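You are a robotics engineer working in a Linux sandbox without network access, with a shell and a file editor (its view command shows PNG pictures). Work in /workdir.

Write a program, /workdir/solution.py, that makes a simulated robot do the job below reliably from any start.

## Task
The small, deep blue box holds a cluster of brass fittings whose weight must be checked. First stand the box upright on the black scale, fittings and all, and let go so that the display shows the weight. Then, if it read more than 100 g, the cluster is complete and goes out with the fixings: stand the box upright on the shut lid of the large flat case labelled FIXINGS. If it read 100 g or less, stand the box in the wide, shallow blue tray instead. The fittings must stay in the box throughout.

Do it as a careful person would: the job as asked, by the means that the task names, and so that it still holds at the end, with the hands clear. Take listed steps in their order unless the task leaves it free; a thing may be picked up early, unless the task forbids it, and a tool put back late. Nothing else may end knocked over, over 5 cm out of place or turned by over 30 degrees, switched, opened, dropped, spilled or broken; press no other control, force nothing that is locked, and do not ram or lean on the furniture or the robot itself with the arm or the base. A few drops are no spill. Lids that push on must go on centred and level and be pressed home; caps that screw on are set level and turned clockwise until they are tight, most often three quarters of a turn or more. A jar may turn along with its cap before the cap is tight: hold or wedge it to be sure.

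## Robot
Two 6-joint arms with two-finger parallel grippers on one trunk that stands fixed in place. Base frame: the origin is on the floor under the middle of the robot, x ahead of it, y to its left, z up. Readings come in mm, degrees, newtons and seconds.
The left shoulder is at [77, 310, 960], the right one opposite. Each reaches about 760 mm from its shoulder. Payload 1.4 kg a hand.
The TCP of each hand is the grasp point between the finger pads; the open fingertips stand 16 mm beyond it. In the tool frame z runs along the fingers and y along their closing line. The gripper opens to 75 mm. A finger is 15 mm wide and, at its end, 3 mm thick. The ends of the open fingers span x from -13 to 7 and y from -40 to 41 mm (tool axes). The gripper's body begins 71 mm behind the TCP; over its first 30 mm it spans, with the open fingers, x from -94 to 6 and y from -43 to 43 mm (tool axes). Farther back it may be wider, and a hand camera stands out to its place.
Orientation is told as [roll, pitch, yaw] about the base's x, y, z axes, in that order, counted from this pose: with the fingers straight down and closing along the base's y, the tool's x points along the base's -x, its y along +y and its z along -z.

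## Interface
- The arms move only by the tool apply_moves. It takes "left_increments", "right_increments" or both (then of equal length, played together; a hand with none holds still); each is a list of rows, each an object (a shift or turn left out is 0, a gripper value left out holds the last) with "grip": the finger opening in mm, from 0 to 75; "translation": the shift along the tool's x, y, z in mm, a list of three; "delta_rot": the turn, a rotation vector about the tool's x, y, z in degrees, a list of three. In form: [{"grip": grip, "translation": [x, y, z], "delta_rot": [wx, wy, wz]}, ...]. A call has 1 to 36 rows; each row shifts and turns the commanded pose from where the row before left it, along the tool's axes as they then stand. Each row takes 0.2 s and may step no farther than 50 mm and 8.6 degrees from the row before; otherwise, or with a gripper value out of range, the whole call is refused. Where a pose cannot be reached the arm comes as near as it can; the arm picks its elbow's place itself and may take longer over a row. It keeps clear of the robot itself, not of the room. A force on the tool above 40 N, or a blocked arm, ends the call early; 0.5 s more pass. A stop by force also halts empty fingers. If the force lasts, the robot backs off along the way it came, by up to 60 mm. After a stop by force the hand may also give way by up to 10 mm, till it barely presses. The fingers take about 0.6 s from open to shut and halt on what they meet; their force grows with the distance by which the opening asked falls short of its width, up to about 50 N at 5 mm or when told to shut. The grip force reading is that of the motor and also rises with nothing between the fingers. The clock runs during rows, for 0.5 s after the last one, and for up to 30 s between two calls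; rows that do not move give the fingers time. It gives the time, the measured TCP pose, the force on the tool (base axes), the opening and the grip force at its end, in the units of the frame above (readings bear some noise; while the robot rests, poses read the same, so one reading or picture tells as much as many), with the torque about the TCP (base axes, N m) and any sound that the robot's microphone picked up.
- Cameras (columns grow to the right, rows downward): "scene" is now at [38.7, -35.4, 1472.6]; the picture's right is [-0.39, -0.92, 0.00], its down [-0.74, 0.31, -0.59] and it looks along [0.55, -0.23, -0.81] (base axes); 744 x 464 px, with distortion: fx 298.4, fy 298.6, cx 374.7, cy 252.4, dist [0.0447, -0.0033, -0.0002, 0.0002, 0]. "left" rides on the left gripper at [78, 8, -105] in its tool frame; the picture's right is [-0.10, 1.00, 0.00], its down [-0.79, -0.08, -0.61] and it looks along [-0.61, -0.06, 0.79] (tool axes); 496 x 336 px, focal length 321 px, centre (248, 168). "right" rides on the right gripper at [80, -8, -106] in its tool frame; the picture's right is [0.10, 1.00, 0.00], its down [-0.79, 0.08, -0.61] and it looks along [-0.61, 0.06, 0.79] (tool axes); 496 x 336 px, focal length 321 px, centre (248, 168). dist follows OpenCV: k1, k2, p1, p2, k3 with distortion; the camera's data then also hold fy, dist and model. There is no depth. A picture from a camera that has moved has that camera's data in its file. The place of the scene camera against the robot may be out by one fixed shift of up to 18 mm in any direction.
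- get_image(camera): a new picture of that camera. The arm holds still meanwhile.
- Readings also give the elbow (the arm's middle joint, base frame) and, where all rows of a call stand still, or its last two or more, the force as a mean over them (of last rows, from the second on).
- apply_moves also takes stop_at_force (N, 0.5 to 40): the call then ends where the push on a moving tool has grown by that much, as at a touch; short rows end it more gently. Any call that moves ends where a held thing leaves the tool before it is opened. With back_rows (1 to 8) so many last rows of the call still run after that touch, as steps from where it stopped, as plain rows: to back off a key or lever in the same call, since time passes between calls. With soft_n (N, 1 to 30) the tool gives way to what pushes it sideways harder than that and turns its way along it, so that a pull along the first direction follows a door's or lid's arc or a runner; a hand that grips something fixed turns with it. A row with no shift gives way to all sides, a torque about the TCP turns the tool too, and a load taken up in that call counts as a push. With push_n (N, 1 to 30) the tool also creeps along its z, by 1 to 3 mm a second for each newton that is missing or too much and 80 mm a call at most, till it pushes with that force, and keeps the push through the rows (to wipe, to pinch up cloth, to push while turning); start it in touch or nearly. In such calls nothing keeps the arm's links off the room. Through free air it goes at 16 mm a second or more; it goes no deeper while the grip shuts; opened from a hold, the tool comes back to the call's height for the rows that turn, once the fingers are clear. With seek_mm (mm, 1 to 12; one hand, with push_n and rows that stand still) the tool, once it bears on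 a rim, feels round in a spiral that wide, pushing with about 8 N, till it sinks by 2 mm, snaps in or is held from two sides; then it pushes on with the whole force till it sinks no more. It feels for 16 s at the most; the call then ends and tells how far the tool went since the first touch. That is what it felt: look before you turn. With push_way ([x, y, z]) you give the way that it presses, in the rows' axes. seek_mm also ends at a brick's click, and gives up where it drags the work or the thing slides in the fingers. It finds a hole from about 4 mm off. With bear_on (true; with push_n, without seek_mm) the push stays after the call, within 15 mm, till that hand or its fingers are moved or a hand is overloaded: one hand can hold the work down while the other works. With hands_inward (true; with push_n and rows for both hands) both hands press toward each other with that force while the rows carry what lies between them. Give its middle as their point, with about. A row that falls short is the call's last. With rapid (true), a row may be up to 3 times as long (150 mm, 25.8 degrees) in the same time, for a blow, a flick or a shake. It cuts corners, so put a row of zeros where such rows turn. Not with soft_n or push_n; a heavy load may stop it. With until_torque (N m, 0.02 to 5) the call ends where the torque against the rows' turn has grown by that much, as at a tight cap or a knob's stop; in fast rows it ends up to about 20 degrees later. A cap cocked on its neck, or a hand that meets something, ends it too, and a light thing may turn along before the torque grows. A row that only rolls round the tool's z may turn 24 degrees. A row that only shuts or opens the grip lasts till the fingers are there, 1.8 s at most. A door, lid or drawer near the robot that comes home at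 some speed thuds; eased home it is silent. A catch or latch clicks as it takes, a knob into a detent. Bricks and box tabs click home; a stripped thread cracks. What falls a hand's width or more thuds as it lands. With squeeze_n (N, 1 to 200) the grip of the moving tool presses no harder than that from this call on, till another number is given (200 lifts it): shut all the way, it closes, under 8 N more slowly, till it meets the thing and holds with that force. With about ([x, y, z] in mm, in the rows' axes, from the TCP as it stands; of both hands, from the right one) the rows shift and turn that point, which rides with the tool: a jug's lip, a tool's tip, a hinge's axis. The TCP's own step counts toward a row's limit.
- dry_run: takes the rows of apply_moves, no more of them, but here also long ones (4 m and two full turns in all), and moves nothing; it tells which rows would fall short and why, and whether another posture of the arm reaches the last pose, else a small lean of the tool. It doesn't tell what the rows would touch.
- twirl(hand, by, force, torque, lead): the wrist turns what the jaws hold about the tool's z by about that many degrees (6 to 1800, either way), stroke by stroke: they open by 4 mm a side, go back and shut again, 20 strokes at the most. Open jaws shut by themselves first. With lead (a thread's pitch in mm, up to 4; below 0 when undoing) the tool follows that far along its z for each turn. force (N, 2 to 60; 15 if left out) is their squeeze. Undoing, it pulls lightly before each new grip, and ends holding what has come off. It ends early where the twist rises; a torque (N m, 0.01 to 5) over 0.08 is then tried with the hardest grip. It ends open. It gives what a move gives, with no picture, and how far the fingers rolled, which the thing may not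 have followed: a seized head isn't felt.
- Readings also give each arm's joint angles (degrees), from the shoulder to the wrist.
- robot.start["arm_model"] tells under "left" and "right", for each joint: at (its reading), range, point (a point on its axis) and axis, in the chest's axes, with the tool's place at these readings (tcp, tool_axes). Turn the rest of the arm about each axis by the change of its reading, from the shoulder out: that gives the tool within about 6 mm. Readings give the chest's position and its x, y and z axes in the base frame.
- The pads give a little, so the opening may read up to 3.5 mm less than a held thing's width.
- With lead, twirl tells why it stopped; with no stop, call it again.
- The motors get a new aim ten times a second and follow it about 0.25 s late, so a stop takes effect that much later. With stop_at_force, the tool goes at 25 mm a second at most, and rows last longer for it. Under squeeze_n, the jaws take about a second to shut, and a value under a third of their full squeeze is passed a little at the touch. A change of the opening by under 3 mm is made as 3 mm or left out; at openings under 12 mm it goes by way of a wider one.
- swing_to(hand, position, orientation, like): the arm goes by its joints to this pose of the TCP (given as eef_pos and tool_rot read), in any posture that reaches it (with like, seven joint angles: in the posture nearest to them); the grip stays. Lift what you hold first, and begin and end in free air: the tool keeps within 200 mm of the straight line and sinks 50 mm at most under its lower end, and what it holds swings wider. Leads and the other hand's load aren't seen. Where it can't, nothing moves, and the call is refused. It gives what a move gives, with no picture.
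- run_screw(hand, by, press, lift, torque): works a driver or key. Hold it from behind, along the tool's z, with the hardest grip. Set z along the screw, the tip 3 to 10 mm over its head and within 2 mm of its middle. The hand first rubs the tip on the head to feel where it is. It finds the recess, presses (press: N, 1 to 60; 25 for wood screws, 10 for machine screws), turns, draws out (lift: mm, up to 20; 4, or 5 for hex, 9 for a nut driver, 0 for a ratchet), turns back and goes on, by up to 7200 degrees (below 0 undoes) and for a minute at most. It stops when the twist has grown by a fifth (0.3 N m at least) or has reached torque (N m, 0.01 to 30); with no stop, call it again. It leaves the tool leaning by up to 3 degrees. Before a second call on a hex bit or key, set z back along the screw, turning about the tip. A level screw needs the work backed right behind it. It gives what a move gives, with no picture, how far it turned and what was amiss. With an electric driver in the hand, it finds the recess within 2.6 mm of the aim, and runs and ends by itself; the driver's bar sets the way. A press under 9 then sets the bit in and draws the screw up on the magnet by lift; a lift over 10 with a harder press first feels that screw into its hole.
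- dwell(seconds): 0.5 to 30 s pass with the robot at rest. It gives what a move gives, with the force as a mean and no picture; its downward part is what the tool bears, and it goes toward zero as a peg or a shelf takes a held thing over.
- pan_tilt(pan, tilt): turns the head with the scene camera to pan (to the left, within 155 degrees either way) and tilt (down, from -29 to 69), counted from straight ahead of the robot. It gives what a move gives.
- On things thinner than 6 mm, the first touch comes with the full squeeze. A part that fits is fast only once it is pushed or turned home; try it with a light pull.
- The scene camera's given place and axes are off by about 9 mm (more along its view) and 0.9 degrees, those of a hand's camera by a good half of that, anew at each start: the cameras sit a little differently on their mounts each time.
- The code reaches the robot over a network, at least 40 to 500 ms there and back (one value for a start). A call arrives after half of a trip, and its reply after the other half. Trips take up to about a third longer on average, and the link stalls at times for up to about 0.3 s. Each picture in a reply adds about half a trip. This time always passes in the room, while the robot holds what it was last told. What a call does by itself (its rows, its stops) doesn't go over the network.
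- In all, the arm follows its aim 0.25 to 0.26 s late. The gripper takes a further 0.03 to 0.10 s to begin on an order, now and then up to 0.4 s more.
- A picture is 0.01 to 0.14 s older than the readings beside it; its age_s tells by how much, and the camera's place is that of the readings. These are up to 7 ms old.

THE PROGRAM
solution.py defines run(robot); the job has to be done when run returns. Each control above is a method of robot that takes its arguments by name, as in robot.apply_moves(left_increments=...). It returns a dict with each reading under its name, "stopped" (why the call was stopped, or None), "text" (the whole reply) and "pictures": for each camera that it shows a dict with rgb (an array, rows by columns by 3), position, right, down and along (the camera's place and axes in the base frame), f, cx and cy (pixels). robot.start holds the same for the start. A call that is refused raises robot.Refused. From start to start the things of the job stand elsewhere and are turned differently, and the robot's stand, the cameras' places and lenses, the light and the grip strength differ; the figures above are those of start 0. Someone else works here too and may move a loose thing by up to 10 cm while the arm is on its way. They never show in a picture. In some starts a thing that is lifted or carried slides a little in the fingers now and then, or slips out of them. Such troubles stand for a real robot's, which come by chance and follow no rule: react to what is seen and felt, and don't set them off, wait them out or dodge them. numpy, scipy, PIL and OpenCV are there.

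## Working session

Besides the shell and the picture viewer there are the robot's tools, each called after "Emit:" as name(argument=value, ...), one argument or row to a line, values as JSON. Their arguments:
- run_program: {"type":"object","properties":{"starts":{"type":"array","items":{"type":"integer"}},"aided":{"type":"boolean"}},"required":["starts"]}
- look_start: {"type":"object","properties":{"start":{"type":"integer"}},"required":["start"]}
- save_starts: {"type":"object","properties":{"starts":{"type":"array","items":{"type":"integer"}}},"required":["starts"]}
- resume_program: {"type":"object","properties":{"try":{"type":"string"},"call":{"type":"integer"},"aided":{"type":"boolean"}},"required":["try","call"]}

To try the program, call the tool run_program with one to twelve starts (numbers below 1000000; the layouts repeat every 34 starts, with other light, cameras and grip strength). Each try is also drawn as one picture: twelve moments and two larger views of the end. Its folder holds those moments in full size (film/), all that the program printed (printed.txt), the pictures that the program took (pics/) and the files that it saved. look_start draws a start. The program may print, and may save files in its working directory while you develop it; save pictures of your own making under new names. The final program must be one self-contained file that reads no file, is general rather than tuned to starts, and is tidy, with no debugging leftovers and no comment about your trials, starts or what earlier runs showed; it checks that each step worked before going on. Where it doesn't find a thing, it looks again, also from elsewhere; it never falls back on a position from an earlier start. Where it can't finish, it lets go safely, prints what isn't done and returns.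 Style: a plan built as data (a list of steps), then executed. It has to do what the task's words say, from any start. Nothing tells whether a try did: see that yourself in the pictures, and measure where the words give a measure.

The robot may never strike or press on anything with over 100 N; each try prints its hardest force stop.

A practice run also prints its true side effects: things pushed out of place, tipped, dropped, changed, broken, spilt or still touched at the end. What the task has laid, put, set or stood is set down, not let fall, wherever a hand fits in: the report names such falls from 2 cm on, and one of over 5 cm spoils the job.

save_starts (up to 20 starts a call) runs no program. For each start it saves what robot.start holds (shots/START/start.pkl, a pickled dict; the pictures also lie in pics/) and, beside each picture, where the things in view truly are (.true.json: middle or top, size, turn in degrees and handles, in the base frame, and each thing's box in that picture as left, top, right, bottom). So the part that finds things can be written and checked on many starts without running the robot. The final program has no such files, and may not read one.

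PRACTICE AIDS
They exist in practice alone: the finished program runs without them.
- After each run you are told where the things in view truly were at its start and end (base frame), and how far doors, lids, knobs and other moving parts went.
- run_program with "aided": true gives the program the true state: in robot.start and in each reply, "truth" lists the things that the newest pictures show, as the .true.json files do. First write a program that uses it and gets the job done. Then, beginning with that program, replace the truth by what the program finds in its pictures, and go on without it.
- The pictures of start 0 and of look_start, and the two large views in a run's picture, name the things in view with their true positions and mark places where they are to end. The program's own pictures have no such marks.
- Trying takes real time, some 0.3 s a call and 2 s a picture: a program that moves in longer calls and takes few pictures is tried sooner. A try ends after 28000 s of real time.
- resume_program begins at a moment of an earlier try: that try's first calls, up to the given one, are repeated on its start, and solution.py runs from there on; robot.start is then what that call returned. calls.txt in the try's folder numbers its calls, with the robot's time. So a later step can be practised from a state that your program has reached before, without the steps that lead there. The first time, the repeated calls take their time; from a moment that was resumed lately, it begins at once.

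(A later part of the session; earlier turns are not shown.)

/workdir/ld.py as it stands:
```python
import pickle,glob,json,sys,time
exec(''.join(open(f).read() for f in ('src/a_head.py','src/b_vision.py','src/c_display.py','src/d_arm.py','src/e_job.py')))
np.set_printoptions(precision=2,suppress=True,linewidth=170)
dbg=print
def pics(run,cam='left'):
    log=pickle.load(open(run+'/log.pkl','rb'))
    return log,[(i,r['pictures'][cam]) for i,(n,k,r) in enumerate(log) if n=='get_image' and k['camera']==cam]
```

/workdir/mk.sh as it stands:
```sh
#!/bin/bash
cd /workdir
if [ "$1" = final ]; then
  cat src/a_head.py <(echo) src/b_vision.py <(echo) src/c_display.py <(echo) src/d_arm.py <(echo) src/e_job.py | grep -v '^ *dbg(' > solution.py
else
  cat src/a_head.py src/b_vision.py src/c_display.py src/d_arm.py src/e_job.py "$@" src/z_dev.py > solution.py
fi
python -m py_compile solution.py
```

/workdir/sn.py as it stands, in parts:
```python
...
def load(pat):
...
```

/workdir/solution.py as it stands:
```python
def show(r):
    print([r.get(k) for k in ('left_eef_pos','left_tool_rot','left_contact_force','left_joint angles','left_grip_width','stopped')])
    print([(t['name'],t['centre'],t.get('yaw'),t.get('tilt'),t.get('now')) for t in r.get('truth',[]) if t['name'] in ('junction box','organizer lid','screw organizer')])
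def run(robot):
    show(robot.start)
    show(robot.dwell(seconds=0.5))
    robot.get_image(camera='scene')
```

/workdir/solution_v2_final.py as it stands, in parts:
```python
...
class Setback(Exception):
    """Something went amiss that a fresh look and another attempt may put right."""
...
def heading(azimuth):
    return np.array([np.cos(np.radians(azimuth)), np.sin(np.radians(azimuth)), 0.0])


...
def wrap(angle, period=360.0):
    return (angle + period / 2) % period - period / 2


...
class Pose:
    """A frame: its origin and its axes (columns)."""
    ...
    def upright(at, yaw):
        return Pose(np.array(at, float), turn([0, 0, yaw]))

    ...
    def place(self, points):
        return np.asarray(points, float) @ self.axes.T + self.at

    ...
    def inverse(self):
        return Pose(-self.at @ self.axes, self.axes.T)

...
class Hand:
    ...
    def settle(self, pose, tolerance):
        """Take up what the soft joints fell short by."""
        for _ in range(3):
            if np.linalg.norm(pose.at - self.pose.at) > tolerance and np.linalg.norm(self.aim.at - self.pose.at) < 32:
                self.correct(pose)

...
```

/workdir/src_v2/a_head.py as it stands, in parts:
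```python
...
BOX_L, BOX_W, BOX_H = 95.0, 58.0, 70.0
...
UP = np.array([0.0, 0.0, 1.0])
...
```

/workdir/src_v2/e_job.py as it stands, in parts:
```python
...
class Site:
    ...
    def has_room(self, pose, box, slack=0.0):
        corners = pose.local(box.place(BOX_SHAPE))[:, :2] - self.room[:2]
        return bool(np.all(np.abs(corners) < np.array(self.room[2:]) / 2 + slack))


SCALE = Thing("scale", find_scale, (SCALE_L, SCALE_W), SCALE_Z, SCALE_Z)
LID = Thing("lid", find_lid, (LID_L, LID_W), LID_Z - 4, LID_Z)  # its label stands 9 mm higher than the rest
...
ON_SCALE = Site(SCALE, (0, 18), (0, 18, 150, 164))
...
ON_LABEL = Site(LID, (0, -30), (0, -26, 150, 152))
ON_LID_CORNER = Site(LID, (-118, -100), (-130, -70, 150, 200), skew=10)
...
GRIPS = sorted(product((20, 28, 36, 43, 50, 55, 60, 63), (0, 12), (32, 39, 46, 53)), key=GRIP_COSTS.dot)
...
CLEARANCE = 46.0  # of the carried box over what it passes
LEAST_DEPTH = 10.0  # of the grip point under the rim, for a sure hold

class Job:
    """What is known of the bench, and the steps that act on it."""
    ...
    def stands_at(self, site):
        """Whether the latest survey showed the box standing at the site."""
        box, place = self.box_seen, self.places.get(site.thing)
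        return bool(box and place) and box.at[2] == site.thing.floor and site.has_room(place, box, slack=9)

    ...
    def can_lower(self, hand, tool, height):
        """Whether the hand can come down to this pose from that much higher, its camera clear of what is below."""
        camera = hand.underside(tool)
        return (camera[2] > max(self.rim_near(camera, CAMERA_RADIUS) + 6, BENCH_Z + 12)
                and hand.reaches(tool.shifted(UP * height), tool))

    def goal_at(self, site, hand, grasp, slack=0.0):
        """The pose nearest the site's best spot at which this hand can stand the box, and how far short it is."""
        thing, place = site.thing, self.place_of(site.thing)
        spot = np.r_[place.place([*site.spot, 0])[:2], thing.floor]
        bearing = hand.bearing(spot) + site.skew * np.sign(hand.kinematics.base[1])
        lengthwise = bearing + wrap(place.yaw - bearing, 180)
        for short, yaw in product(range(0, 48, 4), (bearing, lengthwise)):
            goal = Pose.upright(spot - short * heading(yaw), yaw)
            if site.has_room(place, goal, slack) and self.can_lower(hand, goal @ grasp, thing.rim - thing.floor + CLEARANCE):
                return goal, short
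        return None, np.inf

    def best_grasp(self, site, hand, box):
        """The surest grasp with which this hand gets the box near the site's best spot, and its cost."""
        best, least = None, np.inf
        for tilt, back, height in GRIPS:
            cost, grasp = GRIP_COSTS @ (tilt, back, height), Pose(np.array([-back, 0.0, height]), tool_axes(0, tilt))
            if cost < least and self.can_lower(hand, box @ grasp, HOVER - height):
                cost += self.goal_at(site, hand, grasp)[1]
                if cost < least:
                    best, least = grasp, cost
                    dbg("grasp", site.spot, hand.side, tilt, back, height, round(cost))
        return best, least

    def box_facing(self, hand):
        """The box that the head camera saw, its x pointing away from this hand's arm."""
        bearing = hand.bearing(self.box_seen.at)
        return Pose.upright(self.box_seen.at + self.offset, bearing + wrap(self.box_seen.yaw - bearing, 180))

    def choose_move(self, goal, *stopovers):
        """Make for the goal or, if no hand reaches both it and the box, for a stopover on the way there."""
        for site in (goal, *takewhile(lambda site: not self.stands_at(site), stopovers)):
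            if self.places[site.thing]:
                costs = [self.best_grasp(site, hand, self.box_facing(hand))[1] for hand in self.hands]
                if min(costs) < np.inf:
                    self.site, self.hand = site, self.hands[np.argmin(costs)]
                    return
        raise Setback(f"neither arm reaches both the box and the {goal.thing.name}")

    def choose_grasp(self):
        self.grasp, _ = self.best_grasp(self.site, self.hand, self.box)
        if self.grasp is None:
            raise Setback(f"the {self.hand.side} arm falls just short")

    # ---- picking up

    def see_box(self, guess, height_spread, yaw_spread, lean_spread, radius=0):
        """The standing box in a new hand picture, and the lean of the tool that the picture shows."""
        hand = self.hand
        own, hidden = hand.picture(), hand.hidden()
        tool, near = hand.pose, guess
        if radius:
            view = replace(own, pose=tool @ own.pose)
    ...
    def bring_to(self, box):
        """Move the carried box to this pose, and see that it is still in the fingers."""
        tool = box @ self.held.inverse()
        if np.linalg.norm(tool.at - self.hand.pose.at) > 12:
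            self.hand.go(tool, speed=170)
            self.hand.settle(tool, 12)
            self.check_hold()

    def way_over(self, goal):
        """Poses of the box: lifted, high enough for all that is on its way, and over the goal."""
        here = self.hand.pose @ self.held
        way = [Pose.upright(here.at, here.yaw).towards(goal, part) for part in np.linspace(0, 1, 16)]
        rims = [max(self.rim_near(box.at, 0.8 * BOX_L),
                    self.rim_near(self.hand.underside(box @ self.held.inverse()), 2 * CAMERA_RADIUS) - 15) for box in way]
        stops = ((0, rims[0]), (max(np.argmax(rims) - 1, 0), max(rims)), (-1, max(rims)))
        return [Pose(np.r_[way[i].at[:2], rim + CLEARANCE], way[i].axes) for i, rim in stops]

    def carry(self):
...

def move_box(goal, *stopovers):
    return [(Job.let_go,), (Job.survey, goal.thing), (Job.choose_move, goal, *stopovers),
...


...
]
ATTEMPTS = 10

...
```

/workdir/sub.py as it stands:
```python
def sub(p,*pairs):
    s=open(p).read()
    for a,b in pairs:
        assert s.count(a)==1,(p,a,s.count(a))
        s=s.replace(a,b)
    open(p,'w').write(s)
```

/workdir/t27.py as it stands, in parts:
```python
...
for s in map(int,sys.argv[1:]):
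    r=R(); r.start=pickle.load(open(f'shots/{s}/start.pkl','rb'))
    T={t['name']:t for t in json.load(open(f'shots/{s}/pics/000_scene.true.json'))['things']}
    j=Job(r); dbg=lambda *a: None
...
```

Emit:
resume_program(
  try="016_start105",
  call=99,
  aided=true,
)

```text
start 105: the program ran to its end; ended at 147 s after 2 calls; force stops 1, the hardest at 40 N; side effects: jbox is still touched; picture: runs/018_start105/film.png
truly, at the start (base frame, mm): junction box middle [516.0, 135.0, 770.0], turned 135.0 degrees; mixing scale middle [665.0, 224.0, 744.0], turned -149.0 degrees; organizer lid middle [575.0, -261.0, 799.0], turned to -0.0 degrees (shut 0.0, open 110.0); abrasive disc middle [308.0, -103.0, 766.0], turned 135.0 degrees; organizer latch middle [403.0, -191.0, 794.0], turned to -0.0 degrees (shut 0.0, open 70.0); abrasive disc carton middle [290.0, -127.0, 750.0], turned -135.0 degrees; masking tape roll middle [400.0, -11.0, 759.0], turned 135.0 degrees; wire nut middle [442.0, -286.0, 751.0], turned -177.0 degrees; corner bracket middle [499.0, -230.0, 759.0], turned 149.0 degrees; corner bracket middle [541.0, -187.0, 759.0], turned 164.0 degrees; brass tee middle [527.0, 121.0, 746.0], turned 135.0 degrees; screw organizer middle [574.0, -263.0, 766.0], turned -135.0 degrees; driver bit middle [640.0, -88.0, 742.0], turned 135.0 degrees; mixing scale tare button middle [574.0, 269.0, 754.0], slid to -0.0 (shut 0.0, open 2.0); wire nut middle [555.0, -400.0, 751.0], turned 140.0 degrees; corner bracket middle [612.0, -343.0, 759.0], turned 142.0 degrees
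truly, at the end (base frame, mm): junction box middle [573.0, -171.0, 839.0], turned 138.0 degrees; mixing scale middle [665.0, 224.0, 744.0], turned -149.0 degrees; organizer lid middle [564.0, -290.0, 799.0], turned to -0.0 degrees (shut 0.0, open 110.0); brass tee middle [582.0, -188.0, 814.0], turned 138.0 degrees; corner bracket middle [528.0, -216.0, 759.0], turned 165.0 degrees; corner bracket middle [487.0, -260.0, 759.0], turned 150.0 degrees; screw organizer middle [563.0, -292.0, 766.0], turned -134.0 degrees; organizer latch middle [391.0, -224.0, 794.0], turned to -0.0 degrees (shut 0.0, open 70.0); corner bracket middle [644.0, -327.0, 759.0], turned -165.0 degrees; wire nut middle [432.0, -317.0, 751.0], turned -175.0 degrees; corner bracket middle [603.0, -370.0, 759.0], turned 143.0 degrees; masking tape roll middle [400.0, -11.0, 759.0], turned 135.0 degrees; abrasive disc middle [308.0, -103.0, 766.0], turned 135.0 degrees; wire nut middle [548.0, -428.0, 751.0], turned 142.0 degrees; abrasive disc carton middle [290.0, -127.0, 750.0], turned -135.0 degrees
truly, parts that move: organizer lid turns from 0 (shut) to 110 (open) degrees: -0 at the start, -0 to -0 on the way, -0 at the end; organizer latch turns from 0 (shut) to 70 (open) degrees: -0 at the start, -0 to -0 on the way, -0 at the end; mixing scale tare button slides from 0 (shut) to 2 (open) mm: -0 at the start, -0 to -0 on the way, -0 at the end
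[[561.9, -190.9, 906.5], [5.3, -57.8, -46.2], [4.8, -5.1, 0.1], [45.5, 73.1, 0.0, 22.8, 26.2, 94.6, -0.4], 56.8, 'stopped in row 3 (left hand): the force on the tool passed its limit at 40 N (the readings are from after the stop); the commanded pose is now the measured one']
[('junction box', [573.0, -171.0, 839.0], 138.0, 5, None), ('organizer lid', [564.0, -290.0, 799.0], None, None, -0.0), ('screw organizer', [563.0, -292.0, 766.0], -134.0, 0, None)]
[[562.8, -191.4, 908.7], [5.2, -58.1, -46.2], [4.9, -4.7, 0.5], [45.4, 73.1, 0.0, 22.5, 26.2, 94.6, -0.4], 56.8, None]
[('junction box', [573.0, -171.0, 839.0], 138.0, 5, None), ('organizer lid', [564.0, -290.0, 799.0], None, None, -0.0), ('screw organizer', [563.0, -292.0, 766.0], -134.0, 0, None)]
```

```bash
cd /workdir && python - <<'E'
from sub import sub
s=open('src/e_job.py').read()
a=s.index("    def choose_move(self, goal"); b=s.index("    # ---- picking up")
s=s[:a]+'''    def choose_move(self, hands, goal, *stopovers):
        """Make for the goal or, where that asks too much of these hands, for a stopover on the way there."""
        sites = [goal, *takewhile(lambda site: not self.stands_at(site), stopovers)]
        moves = [(*self.best_grasp(site, hand), site, hand) for site in sites if self.places[site.thing] for hand in hands]
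        grasp, _, site, hand = min(moves, key=lambda move: move[1] + STOPOVER_COST * sites.index(move[2]))
        if grasp is None:
            raise Setback(f"the way from the box to the {goal.thing.name} is out of reach")
        self.grasp, self.site, self.hand = grasp, site, hand
        dbg("move", site.spot, hand.side, grasp.at, round(np.degrees(np.arccos(-grasp.axes[2, 2]))), round(_))

    def choose_hand(self, *sites):
        self.choose_move(self.hands, *sites)

    def choose_grasp(self, *sites):
        self.choose_move([self.hand], *sites)

'''+s[b:]
open('src/e_job.py','w').write(s)
sub('src/e_job.py',
("    def best_grasp(self, site, hand, box):","    def best_grasp(self, site, hand):"),
("        best, least = None, np.inf\n","        box, best, least = self.box_facing(hand), None, np.inf\n"),
('''                    dbg("grasp", site.spot, hand.side, tilt, back, height, round(cost))\n''',""),
('''def move_box(goal, *stopovers):
    return [(Job.let_go,), (Job.survey, goal.thing), (Job.choose_move, goal, *stopovers),
            (Job.sight_box,), (Job.choose_grasp,), (Job.grip_box,), (Job.carry,), (Job.set_down,)]
''','''def move_box(goal, *stopovers):
    return [(Job.let_go,), (Job.survey, goal.thing), (Job.choose_hand, goal, *stopovers), (Job.sight_box,),
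            (Job.choose_grasp, goal, *stopovers), (Job.grip_box,), (Job.carry,), (Job.set_down,)]
'''),
("CLEARANCE = 46.0  # of the carried box over what it passes\n","CARRY = BOX_H + 36  # of the shut fingers over what they pass, enough for a box that hangs from their very tips\nFIRST_LIFT = 40.0\n"),
("HOVER = BOX_H","STOPOVER_COST = 40\nHOVER = BOX_H"),
("if site.has_room(place, goal, slack) and self.can_lower(hand, goal @ grasp, thing.rim - thing.floor + CLEARANCE):",
 "if site.has_room(place, goal, slack) and self.can_lower(hand, goal @ grasp, rise):"),
("        lengthwise = bearing + wrap(place.yaw - bearing, 180)\n","        lengthwise = bearing + wrap(place.yaw - bearing, 180)\n        rise = thing.rim + CARRY - thing.floor - grasp.at[2]\n"),
("self.hand.settle(tool, 12)","self.hand.settle(tool, 9)"),
('''        stops = ((0, rims[0]), (max(np.argmax(rims) - 1, 0), max(rims)), (-1, max(rims)))
        return [Pose(np.r_[way[i].at[:2], rim + CLEARANCE], way[i].axes) for i, rim in stops]
''','''        high = max(rims) + CARRY - self.held.inverse().at[2]
        stops = ((0, max(rims[0] + FIRST_LIFT, here.at[2])), (max(np.argmax(rims) - 1, 0), high), (-1, high))
        return [Pose(np.r_[way[i].at[:2], z], way[i].axes) for i, z in stops]
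'''),
("ATTEMPTS = 10","ATTEMPTS = 15"),
)
E
grep -n "def carry" -A 24 src/e_job.py | head -30; awk '{print $1,$2,$4}' runs/016_start101/calls.txt | sed -n 18,48p | tr '\n' ';'
cat > t13.py <<'E'
exec(open('ld.py').read())
class R: pass
for s in range(int(sys.argv[1]),int(sys.argv[2])):
    r=R(); r.start=pickle.load(open(f'shots/{s}/start.pkl','rb'))
    T={t['name']:t for t in json.load(open(f'shots/{s}/pics/000_scene.true.json'))['things']}
    j=Job(r); out=[]; dbg=lambda *a: out.append(a)
    b=np.array(T['junction box']['centre']); sc=T['mixing scale']
    j.places={SCALE:Pose.upright(np.r_[sc['centre'][:2],753],sc['yaw']),LID:Pose.upright(b+[59,-396,40],-135)}
    j.clutter=b+[-116,-145,0]+np.array([57*heading(a) for a in range(0,360,5)])
    j.box_seen=Pose.upright(b-UP*35,135); t=time.time(); txt=str(s)
    for sites in ((ON_SCALE,),(ON_LABEL,ON_LID_CORNER,ON_SCALE),(ON_LABEL,ON_LID_CORNER,ON_SCALE)):
        if j.stands_at(ON_LABEL): break
        try: j.choose_hand(*sites)
        except Setback as e: txt+=' FAIL'; break
        g,sh=j.goal_at(j.site,j.hand,j.grasp); o=out[-1]
        txt+=f' {"SCL"[(0,-118,0).index(o[1][0]) if o[1][1]!=-30 else 2]}{o[2][0]}:{o[4]}/{-o[3][0]:.0f}/{o[3][2]:.0f}/{sh}'; j.box_seen=g
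    print(txt,end=' | ')
E
echo; (python t13.py 0 17 > v/o0.txt & python t13.py 17 34 > v/o1.txt; wait); cat v/o0.txt v/o1.txt
```

```text
292:    def carry(self):
293-        """Bring the box over the site, following that if it has been moved meanwhile."""
294-        site, thing = self.site, self.site.thing
295-        for attempt in range(3):
296-            goal, short = self.goal_at(site, self.hand, self.grasp, slack=5)
297-            dbg("goal", goal and goal.at, short, goal and self.place_of(thing).local(goal.at))
298-            if goal is None:
299-                raise Setback(f"the {thing.name} is out of reach")
300-            lifted, *onward = self.way_over(goal)
301-            self.bring_to(lifted)
302-            if attempt == 0 and self.held.inverse().at[2] > BOX_H - LEAST_DEPTH:
303-                raise Setback("the box has slid too far in the fingers")
304-            for box in onward:
305-                self.bring_to(box)
306-            before = self.places[thing]
307-            self.places[thing] = self.follow_thing(thing, self.head_view()) or before
308-            if np.linalg.norm(self.places[thing].at - before.at) < 8:
309-                self.hand.settle(onward[-1] @ self.held.inverse(), 6)
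310-                if site.has_room(self.place_of(thing), self.hand.pose @ self.held, slack=8):
311-                    return
312-        raise Setback(f"the box does not come to lie over the {thing.name}")
313-
314-    def set_down(self):
315-        """Lower the box till the hand sinks no further, let go and draw back."""
316-        hand, box = self.hand, self.hand.pose @ self.held
--
433:def carry_out(job, stage):
434-    for _ in range(ATTEMPTS):
435-        try:
436-            for action, *arguments in stage.steps:
18 29.3 apply_moves;19 30.6 dwell;20 30.9 get_image;21 32.9 apply_moves;22 34.8 apply_moves;23 37.0 apply_moves;24 38.6 apply_moves;25 43.4 apply_moves;26 44.6 pan_tilt;27 44.9 get_image;28 50.9 apply_moves;29 52.2 dwell;30 52.5 get_image;31 55.3 apply_moves;32 56.5 dwell;33 56.8 get_image;34 58.4 apply_moves;35 59.4 apply_moves;36 61.7 apply_moves;37 63.0 dwell;38 63.3 get_image;39 65.4 apply_moves;40 67.3 apply_moves;41 68.9 apply_moves;42 71.1 apply_moves;43 72.3 apply_moves;44 76.9 apply_moves;45 78.2 pan_tilt;46 78.5 get_image;47 84.7 apply_moves;48 86.0 dwell;
0 Sl:36/-0/32/0 Cl:50/-0/32/4 Lr:28/-0/32/0 | 1 Sl:20/-0/32/0 Ll:55/-0/39/0 | 2 Sl:50/-0/32/0 Cl:50/-0/32/4 Lr:28/-0/32/0 | 3 Sl:43/-0/32/0 Ll:60/12/46/20 | 4 Sl:50/-0/32/0 Ll:60/12/46/20 | 5 Sl:36/-0/32/0 Cl:63/12/53/0 Lr:43/-0/32/0 | 6 Sl:36/-0/32/0 Ll:60/12/46/20 | 7 Sl:36/-0/32/0 Ll:60/12/46/20 | 8 Sl:28/-0/32/0 Ll:60/12/32/20 | 9 Sl:43/-0/32/0 Cl:63/12/39/0 Lr:43/-0/32/0 | 10 Sl:20/-0/32/0 Ll:55/-0/39/0 | 11 Sl:43/-0/32/0 Ll:60/12/32/20 | 12 Sl:36/-0/32/0 Ll:60/12/39/20 | 13 Sl:36/-0/32/0 Ll:60/12/46/20 | 14 Sl:43/-0/32/0 Ll:60/12/46/20 | 15 Sl:28/-0/32/0 Ll:55/-0/39/0 | 16 Sl:50/12/32/0 Cl:63/12/46/4 Lr:55/-0/39/0 | 17 Sl:50/-0/32/0 Cl:63/12/53/4 Lr:55/-0/39/0 | 18 Sl:20/-0/32/0 Cl:55/-0/32/0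 Lr:28/-0/32/0 | 19 Sl:43/-0/32/0 Cl:63/-0/46/4 Lr:28/-0/32/0 | 20 Sl:28/-0/32/0 Cl:55/-0/32/0 Lr:28/-0/32/0 | 21 Sl:36/-0/32/0 Cl:55/-0/32/0 Lr:28/-0/32/0 | 22 Sl:43/-0/32/0 Cl:63/12/53/0 Lr:43/-0/32/0 | 23 Sl:28/-0/32/0 Cl:55/-0/32/0 Lr:28/-0/32/0 | 24 Sl:36/-0/32/0 Ll:55/-0/39/0 | 25 Sl:28/-0/32/0 Ll:55/-0/39/0 | 26 Sl:43/-0/32/0 Ll:55/-0/39/0 | 27 Sl:43/-0/32/0 Cl:50/-0/32/4 Lr:28/-0/32/0 | 28 Sl:50/-0/32/0 Cl:63/12/46/0 Lr:43/-0/32/0 | 29 Sl:36/-0/32/0 Ll:55/-0/39/0 | 30 Sl:36/-0/32/0 Cl:55/-0/32/0 Lr:28/-0/32/0 | 31 Sl:28/-0/32/0 Cl:63/-0/53/4 Lr:28/-0/32/0 | 32 Sl:43/-0/32/0 Ll:60/12/46/20 | 33 Sl:50/-0/32/0 Ll:60/12/39/20 | 
```

```bash
cd /workdir && ./mk.sh && wc -l src/* solution.py && cat src/e_job.py
```

```text
   170 src/a_head.py
   315 src/b_vision.py
    66 src/c_display.py
   179 src/d_arm.py
   460 src/e_job.py
    40 src/z_dev.py
  1230 solution.py
  2460 total

# ---------------------------------------------------------------- the job

@dataclass(frozen=True)
class Thing:
    """Something that the box can stand on or in."""
    name: str
    find: Callable
    size: tuple  # length and width
    floor: float  # the height at which the box stands there
    rim: float  # the height that it must clear on its way

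    def covers(self, pose, point, margin=0.0):
        return bool(np.all(np.abs(pose.local(point)[:2]) < np.array(self.size) / 2 + margin))


@dataclass(frozen=True)
class Site:
    """A place for the box on a thing, in that thing's frame."""
    thing: Thing
    spot: tuple  # the best place for its middle
    room: tuple  # the rectangle that it must keep within
    skew: float = 0.0  # how far it is turned towards the other arm, for that one to take it on

    def has_room(self, pose, box, slack=0.0):
        corners = pose.local(box.place(BOX_SHAPE))[:, :2] - self.room[:2]
        return bool(np.all(np.abs(corners) < np.array(self.room[2:]) / 2 + slack))


SCALE = Thing("scale", find_scale, (SCALE_L, SCALE_W), SCALE_Z, SCALE_Z)
LID = Thing("lid", find_lid, (LID_L, LID_W), LID_Z - 4, LID_Z)  # its label stands 9 mm higher than the rest
TRAY = Thing("tray", find_tray, (TRAY_L, TRAY_W), BENCH_Z + 3, BENCH_Z + TRAY_H)
THINGS = (SCALE, LID, TRAY)

ON_SCALE = Site(SCALE, (0, 18), (0, 18, 150, 164))
ON_LID = Site(LID, (0, 0), (0, 0, LID_L + 20, LID_W + 20))
ON_LABEL = Site(LID, (0, -30), (0, -26, 150, 152))
ON_LID_CORNER = Site(LID, (-118, -100), (-130, -70, 150, 200), skew=10)
IN_TRAY = Site(TRAY, (0, 0), (0, 0, 176, 115))

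PARKED = {"right": Pose(np.array([200.0, -560, 1000]), tool_axes(-60, 0)),
          "left": Pose(np.array([260.0, 500, 1000]), tool_axes(40, 0))}
HEAD_TURNS = ((5, 54), (-15, 54), (25, 50), (5, 42), (0, 64))

# Ways to grip the box by its long sides, the surest first: (tilt of the fingers, how far short of its middle, height).
GRIP_COSTS = np.array([0.4, 0.6, 0.8])
GRIPS = sorted(product((20, 28, 36, 43, 50, 55, 60, 63), (0, 12), (32, 39, 46, 53)), key=GRIP_COSTS.dot)
STOPOVER_COST = 40
HOVER = BOX_H + 44  # of the open fingers over the box's foot
CARRY = BOX_H + 36  # of the shut fingers over what they pass, enough for a box that hangs from their very tips
FIRST_LIFT = 40.0
LEAST_DEPTH = 10.0  # of the grip point under the rim, for a sure hold


class Job:
    """What is known of the bench, and the steps that act on it."""

    def __init__(self, robot):
        self.robot = robot
        self.hands = [Hand(robot, side) for side in PARKED]
        self.hand = self.hands[-1]
        self.sightings = {}  # thing: (head picture, pose in it) when it was found
        self.places = {}  # thing: its latest pose, as the head camera has it
        self.overview = self.box_seen = self.clutter = None  # the latest clear head picture and what it shows
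        self.offset, self.offsets = np.zeros(3), []  # from the head camera's places to the arm's
        self.site = None  # where the box goes next
        self.box = None  # where it last stood, as the arm has it
        self.grasp = None  # the tool in the box's frame
        self.held = None  # the box in the tool's frame, while it is carried
        self.at_box = False  # whether the fingers are down at its sides
        self.grams = None

    # ---- looking with the head

    def head_view(self):
        return View.of(self.robot.get_image(camera="scene")["pictures"]["scene"])

    def place_of(self, thing):
        return self.places[thing].shifted(self.offset)

    def thing_under(self, point, margin=0.0):
        """The highest thing under a point of the head camera's, if any."""
        under = [thing for thing, pose in self.places.items() if pose and thing.covers(pose, point, margin)]
        return max(under, key=lambda thing: thing.rim, default=None)

    def floor_at(self, point):
        thing = self.thing_under(point)
        return thing.floor if thing else BENCH_Z

    def rim_near(self, point, margin):
        """The height of what stands within the margin of a point of the arm's."""
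        thing = self.thing_under(point - self.offset, margin)
        cluttered = np.sum(np.linalg.norm((self.clutter + self.offset - point)[:, :2], axis=1) < margin) > 1
        return max(thing.rim if thing else BENCH_Z, CLUTTER_Z if cluttered else BENCH_Z)

    def follow_thing(self, thing, view):
        return follow(*self.sightings[thing], thing.size, view) if thing in self.sightings else None

    def park(self):
        for hand, _ in product(self.hands, range(2)):
            if not hand.is_near(PARKED[hand.side]):
                hand.swing(PARKED[hand.side] @ Pose(np.zeros(3), hand.lean), speed=240)

    def calibrate(self):
        self.park()
        for hand in self.hands:
            for swing in (20, -20, 0):
                if hand.calibrate():
                    break
                hand.swing(Pose(hand.pose.at, turn([0, 0, swing]) @ PARKED[hand.side].axes))
            else:
                raise Failed(f"the {hand.side} camera does not show the fingers")

    def survey(self, wanted):
        """With the arms out of the way, find the box and the things, turning the head till they show."""
        self.park()
        for pan, tilt in HEAD_TURNS:
            self.robot.pan_tilt(pan=pan, tilt=tilt)
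            view = self.overview = self.head_view()
            self.clutter = find_clutter(view)
            for thing in THINGS:
                self.places[thing] = self.follow_thing(thing, view)
                if self.places[thing] is None:
                    self.places[thing] = thing.find(view)
                    if self.places[thing]:
                        self.sightings[thing] = (view, self.places[thing])
            floors = {BENCH_Z, *(thing.floor for thing in THINGS if self.places[thing])}
            boxes = [found for z in floors for found in find_boxes(view, z) if self.floor_at(found[1].at) == z]
            if boxes and self.places[wanted]:
                self.box_seen = max(boxes, key=lambda found: found[0])[1]
                return
        raise Setback(f"the {wanted.name} is nowhere to be seen" if boxes else "no upright box is to be seen")

    def stands_at(self, site):
        """Whether the latest survey showed the box standing at the site."""
        box, place = self.box_seen, self.places.get(site.thing)
        return bool(box and place) and box.at[2] == site.thing.floor and site.has_room(place, box, slack=9)

    # ---- choosing a move

    def can_lower(self, hand, tool, height):
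        """Whether the hand can come down to this pose from that much higher, its camera clear of what is below."""
        camera = hand.underside(tool)
        return (camera[2] > max(self.rim_near(camera, CAMERA_RADIUS) + 6, BENCH_Z + 12)
                and hand.reaches(tool.shifted(UP * height), tool))

    def goal_at(self, site, hand, grasp, slack=0.0):
        """The pose nearest the site's best spot at which this hand can stand the box, and how far short it is."""
        thing, place = site.thing, self.place_of(site.thing)
        spot = np.r_[place.place([*site.spot, 0])[:2], thing.floor]
        bearing = hand.bearing(spot) + site.skew * np.sign(hand.kinematics.base[1])
        lengthwise = bearing + wrap(place.yaw - bearing, 180)
        rise = thing.rim + CARRY - thing.floor - grasp.at[2]
        for short, yaw in product(range(0, 48, 4), (bearing, lengthwise)):
            goal = Pose.upright(spot - short * heading(yaw), yaw)
            if site.has_room(place, goal, slack) and self.can_lower(hand, goal @ grasp, rise):
                return goal, short
        return None, np.inf

    def best_grasp(self, site, hand):
        """The surest grasp with which this hand gets the box near the site's best spot, and its cost."""
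        box, best, least = self.box_facing(hand), None, np.inf
        for tilt, back, height in GRIPS:
            cost, grasp = GRIP_COSTS @ (tilt, back, height), Pose(np.array([-back, 0.0, height]), tool_axes(0, tilt))
            if cost < least and self.can_lower(hand, box @ grasp, HOVER - height):
                cost += self.goal_at(site, hand, grasp)[1]
                if cost < least:
                    best, least = grasp, cost
        return best, least

    def box_facing(self, hand):
        """The box that the head camera saw, its x pointing away from this hand's arm."""
        bearing = hand.bearing(self.box_seen.at)
        return Pose.upright(self.box_seen.at + self.offset, bearing + wrap(self.box_seen.yaw - bearing, 180))

    def choose_move(self, hands, goal, *stopovers):
        """Make for the goal or, where that asks too much of these hands, for a stopover on the way there."""
        sites = [goal, *takewhile(lambda site: not self.stands_at(site), stopovers)]
        moves = [(*self.best_grasp(site, hand), site, hand) for site in sites if self.places[site.thing] for hand in hands]
        grasp, _, site, hand = min(moves, key=lambda move: move[1] + STOPOVER_COST * sites.index(move[2]))
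        if grasp is None:
            raise Setback(f"the way from the box to the {goal.thing.name} is out of reach")
        self.grasp, self.site, self.hand = grasp, site, hand
        dbg("move", site.spot, hand.side, grasp.at, round(np.degrees(np.arccos(-grasp.axes[2, 2]))), round(_))

    def choose_hand(self, *sites):
        self.choose_move(self.hands, *sites)

    def choose_grasp(self, *sites):
        self.choose_move([self.hand], *sites)

    # ---- picking up

    def see_box(self, guess, height_spread, yaw_spread, lean_spread, radius=0):
        """The standing box in a new hand picture, and the lean of the tool that the picture shows."""
        hand = self.hand
        own, hidden = hand.picture(), hand.hidden()
        tool, near = hand.pose, guess
        if radius:
            view = replace(own, pose=tool @ own.pose)
            blue = blueness(view.rgb)
            for reach in (radius, 15):
                near = match_blue(view, blue, BOX_SHAPE, BOX_MOUTH, near.at, [guess.yaw], reach, hidden)[1]
            dbg("coarse", near.at)

        def standing(x):
            return Pose.upright(near.at + x[:3], guess.yaw + x[3])

        def model(x):
            return Pose(tool.at, tool.axes @ turn(x[4:])).inverse() @ standing(x)

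        spreads = np.array([20, 20, height_spread, yaw_spread, *[lean_spread] * 3], float)
        x, share = fit_box(own, model, spreads, (20, 10, 4, 3) if radius else (45, 20, 10, 5, 4), hidden)
        dbg("see box", standing(x).at, round(standing(x).yaw, 1), "share", round(share, 2), "lean", rotvec_of(hand.lean @ turn(x[4:])))
        if share < 0.6:
            raise Setback("the hand camera does not show the box standing where it was expected")
        return standing(x), hand.lean @ turn(x[4:])

    def sight_box(self):
        """Find the box with the hand camera, which also tells how far the head camera is out."""
        hand, guess = self.hand, self.box_facing(self.hand)
        middle = guess.at + UP * BOX_H / 2
        for tilt, azimuth in product(range(15, 60, 5), (guess.yaw, hand.bearing(middle))):
            pose = hand.viewpoint(middle, (248, 110), 250, tool_axes(azimuth, tilt))
            if hand.reaches(pose):
                break
        hand.swing(pose)
        box, lean = self.see_box(guess, height_spread=6, yaw_spread=2.5, lean_spread=hand.lean_spread, radius=80)
        offset = (box.at - self.box_seen.at) * [1, 1, 0]
        agrees = any(np.linalg.norm(offset - earlier) < 14 for earlier in self.offsets)
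        self.offsets.append(offset)
        dbg("offset", offset, agrees, "tilt", tilt)
        if not agrees:
            seen = self.box_seen.shifted(UP * BOX_H / 2)
            if follow(self.overview, seen, (BOX_L + 40, BOX_W + 40), self.head_view()) is not seen:
                raise Setback("the box has been moved")
        self.offset, self.box, hand.lean, hand.lean_spread = offset, box, lean, 1.5

    def see_slide(self, held, slides):
        """How far the box has sunk in the fingers from this pose in tool axes, and how well the picture bears it out."""
        own = self.hand.picture()
        blue, down = blueness(own.rgb), -UP @ self.hand.pose.axes
        likeness, slide = max((box_likeness(own, blue, held.shifted(slide * down)), slide) for slide in slides)
        dbg("slide", slide, round(likeness, 2), (self.hand.pose @ held.shifted(slide * down)).at)
        return held.shifted(slide * down), likeness

    def grip_box(self):
        hand = self.hand
        hand.swing(self.box @ self.grasp.shifted([-25, 0, HOVER - self.grasp.at[2]]), speed=140)
        self.box, hand.lean = self.see_box(self.box, height_spread=12, yaw_spread=1.5, lean_spread=0.8)
        tool, self.at_box = self.box @ self.grasp, True
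        hand.settle(Pose(np.r_[tool.at[:2], hand.pose.at[2]], tool.axes), 2.5)
        hand.correct(tool, speed=80)
        hand.settle(tool, 4)
        between, likeness = self.see_slide(hand.pose.inverse() @ self.box, range(-4, 9, 2))
        dbg("at grip", hand.pose.at - tool.at, between.place(self.grasp.at))
        if likeness < 0.5 or np.any(np.abs(between.place(self.grasp.at)) > (14, 8, 14)):
            raise Setback("the box is not between the fingers")
        hand.grip(0)
        dbg("grip", hand.reading("grip_width"), hand.reading("grasp_force"))
        if not hand.holds_box():
            raise Setback("the fingers did not close on the box's sides")
        self.held = between.shifted(-between.place(self.grasp.at) * [0, 1, 0])

    # ---- carrying and setting down

    def check_hold(self):
        held, likeness = self.see_slide(self.held, range(0, 60, 2))
        if not self.hand.holds_box():
            raise Setback("the box has slipped out of the fingers")
        if likeness > 0.5:
            self.held = held

    def bring_to(self, box):
        """Move the carried box to this pose, and see that it is still in the fingers."""
        tool = box @ self.held.inverse()
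        if np.linalg.norm(tool.at - self.hand.pose.at) > 12:
            self.hand.go(tool, speed=170)
            self.hand.settle(tool, 9)
            self.check_hold()

    def way_over(self, goal):
        """Poses of the box: lifted, high enough for all that is on its way, and over the goal."""
        here = self.hand.pose @ self.held
        way = [Pose.upright(here.at, here.yaw).towards(goal, part) for part in np.linspace(0, 1, 16)]
        rims = [max(self.rim_near(box.at, 0.8 * BOX_L),
                    self.rim_near(self.hand.underside(box @ self.held.inverse()), 2 * CAMERA_RADIUS) - 15) for box in way]
        high = max(rims) + CARRY - self.held.inverse().at[2]
        stops = ((0, max(rims[0] + FIRST_LIFT, here.at[2])), (max(np.argmax(rims) - 1, 0), high), (-1, high))
        return [Pose(np.r_[way[i].at[:2], z], way[i].axes) for i, z in stops]

    def carry(self):
        """Bring the box over the site, following that if it has been moved meanwhile."""
        site, thing = self.site, self.site.thing
        for attempt in range(3):
            goal, short = self.goal_at(site, self.hand, self.grasp, slack=5)
            dbg("goal", goal and goal.at, short, goal and self.place_of(thing).local(goal.at))
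            if goal is None:
                raise Setback(f"the {thing.name} is out of reach")
            lifted, *onward = self.way_over(goal)
            self.bring_to(lifted)
            if attempt == 0 and self.held.inverse().at[2] > BOX_H - LEAST_DEPTH:
                raise Setback("the box has slid too far in the fingers")
            for box in onward:
                self.bring_to(box)
            before = self.places[thing]
            self.places[thing] = self.follow_thing(thing, self.head_view()) or before
            if np.linalg.norm(self.places[thing].at - before.at) < 8:
                self.hand.settle(onward[-1] @ self.held.inverse(), 6)
                if site.has_room(self.place_of(thing), self.hand.pose @ self.held, slack=8):
                    return
        raise Setback(f"the box does not come to lie over the {thing.name}")

    def set_down(self):
        """Lower the box till the hand sinks no further, let go and draw back."""
        hand, box = self.hand, self.hand.pose @ self.held
        floor = self.floor_at(box.at - self.offset)
        hand.shift(UP * min(hand.pose.at[2] - box.at[2] + floor + 24 - hand.aim.at[2], 0), speed=70)
        heights = [hand.pose.at[2]]
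        while len(heights) < 4 or heights[-4] - heights[-1] > 3.5:
            if (hand.pose @ self.held).at[2] < floor - 30:
                raise Setback("nothing bears the box where it was to stand")
            hand.shift(-4 * UP)
            heights.append(hand.pose.at[2])
        box = hand.pose @ self.held
        dbg("landed", box.at, rotvec_of(box.axes), np.diff(heights), "pressing", hand.pose.at - hand.aim.at)
        hand.shift(UP * max(hand.pose.at[2] - hand.aim.at[2] - 2, 0))
        self.box, self.held = Pose.upright(np.r_[box.at[:2], floor], box.yaw), None
        hand.grip(OPEN)
        self.draw_back()

    def draw_back(self):
        self.hand.shift(75 * UP - 35 * self.hand.pose.axes[:, 2], speed=110)
        self.at_box = False

    def let_go(self):
        """Leave the hand empty and clear; a box still in it is put back where it stood."""
        hand = self.hand
        if self.held and hand.holds_box():
            if np.linalg.norm(((hand.pose @ self.held).at - self.box.at)[:2]) > 20:
                for box in self.way_over(self.box):
                    self.bring_to(box)
            self.set_down()
        elif self.at_box:
            self.held = None
            if hand.reading("grip_width") > 2:
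                hand.grip(OPEN)
            self.draw_back()
            hand.grip(OPEN)

    # ---- weighing

    def display_viewpoints(self):
        """Poses well apart from which the hand camera sees the display past the box, the sharpest first."""
        hand, scale = self.hand, self.place_of(SCALE)
        frame = Pose(scale.place([*DISPLAY[:2], 0]), scale.axes)
        outline = frame.place(ring(DISPLAY[2] + 6, DISPLAY[3] + 6, 3, 0))
        free = cv2.distanceTransform(np.pad(1 - hand.hidden()[1:-1, 1:-1], 1), cv2.DIST_L2, 3)
        ranked = []
        for tilt, roll, pixel, distance in product(range(0, 60, 8), range(-105, 106, 15),
                                                   ((248, 75), (120, 75), (376, 75), (248, 170)), range(170, 350, 25)):
            pose = hand.viewpoint(frame.at, pixel, distance, tool_axes(hand.bearing(frame.at), tilt) @ turn([0, 0, roll]))
            if min(pose.place(GRIPPER)[:, 2].min(), hand.underside(pose)[2]) > SCALE_Z + BOX_H + 35:
                view = replace(hand.lens, pose=pose @ hand.lens.pose)
                pixels = view.project(outline)
                sharpness = np.linalg.svd(view.project(frame.place(np.eye(3)[:2])) - pixel, compute_uv=False)[1]
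                in_frame = map_coordinates(free, pixels.T[::-1], order=0).min()
                past_box = outside_hull(view.project(self.box.place(BOX_SHAPE)), pixels).min()
                ranked.append((min(sharpness, 1.4) - 0.02 * max(25 - in_frame, 0) - 0.03 * max(12 - past_box, 0), pose))
        taken = []
        for merit, pose in sorted(ranked, key=lambda entry: -entry[0]):
            eye = pose.place(hand.lens.pose.at)
            if merit > 0 and all(np.linalg.norm(eye - other) > 35 for other in taken) and hand.reaches(pose):
                taken.append(eye)
                dbg("viewpoint", round(merit, 2), pose.at, eye)
                yield pose

    def read_display(self):
        """Read the weight, from one place after another till two readings agree."""
        readings = []
        for pose in islice(self.display_viewpoints(), 6):
            self.hand.swing(pose)
            own = self.hand.picture()
            ink = display_ink(replace(own, pose=self.hand.pose @ own.pose), self.place_of(SCALE))
            grams = None if ink is None else read_grams(ink)
            dbg("read", grams, ink is None)
            if grams and grams in readings:
                self.grams = grams
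                print(f"The scale reads {grams} g.")
                return
            readings.append(grams)
        raise Setback("the display shows no steady weight")


# ---------------------------------------------------------------- the plan

@dataclass(frozen=True)
class Stage:
    """Steps that are gone through, anew after a setback, till their aim is seen to be met.

    A step is a method of Job and its arguments.
    """
    aim: str
    steps: list
    met: Callable = lambda job: True
    applies: Callable = lambda job: True


def move_box(goal, *stopovers):
    return [(Job.let_go,), (Job.survey, goal.thing), (Job.choose_hand, goal, *stopovers), (Job.sight_box,),
            (Job.choose_grasp, goal, *stopovers), (Job.grip_box,), (Job.carry,), (Job.set_down,)]


def is_light(job):
    return job.grams is not None and job.grams <= LIMIT_G


TO_LABEL = move_box(ON_LABEL, ON_LID_CORNER, ON_SCALE) + [(Job.survey, LID)]
PLAN = [
    Stage("get ready", [(Job.calibrate,)]),
    Stage("weigh the box on the scale", move_box(ON_SCALE) + [(Job.read_display,), (Job.survey, SCALE)],
          met=lambda job: job.stands_at(ON_SCALE)),
    Stage("stand the box on the FIXINGS case", TO_LABEL,
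          met=lambda job: job.stands_at(ON_LID), applies=lambda job: not is_light(job)),
    Stage("move it in from the case's edge", TO_LABEL,
          met=lambda job: job.stands_at(ON_LABEL), applies=lambda job: not is_light(job) and not job.stands_at(ON_LABEL)),
    Stage("stand the box in the tray", move_box(IN_TRAY) + [(Job.survey, TRAY)],
          met=lambda job: job.stands_at(IN_TRAY), applies=is_light),
]
ATTEMPTS = 15


def carry_out(job, stage):
    for _ in range(ATTEMPTS):
        try:
            for action, *arguments in stage.steps:
                dbg("STEP", action.__name__)
                action(job, *arguments)
            dbg("MET", stage.met(job), job.places and [(t.name, job.places[t].local(job.box_seen.at)) for t in THINGS[:2] if job.places[t]])
            if stage.met(job):
                return
        except Setback as setback:
            print(f"Setback: {setback}.")
            dbg("SETBACK", setback)
    raise Failed("it went amiss at every attempt")


def run(robot):
    job = Job(robot)
    for number, stage in enumerate(PLAN):
        try:
            if stage.applies(job):
                carry_out(job, stage)
        except (Failed, robot.Refused) as reason:
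            for action in (Job.let_go, Job.let_go, Job.park):
                with suppress(Setback, robot.Refused):
                    action(job)
            print(f"Stopped: {reason}. Not done:", "; ".join(s.aim for s in PLAN[number:] if s.applies(job)))
            return
    print("Done.")
```

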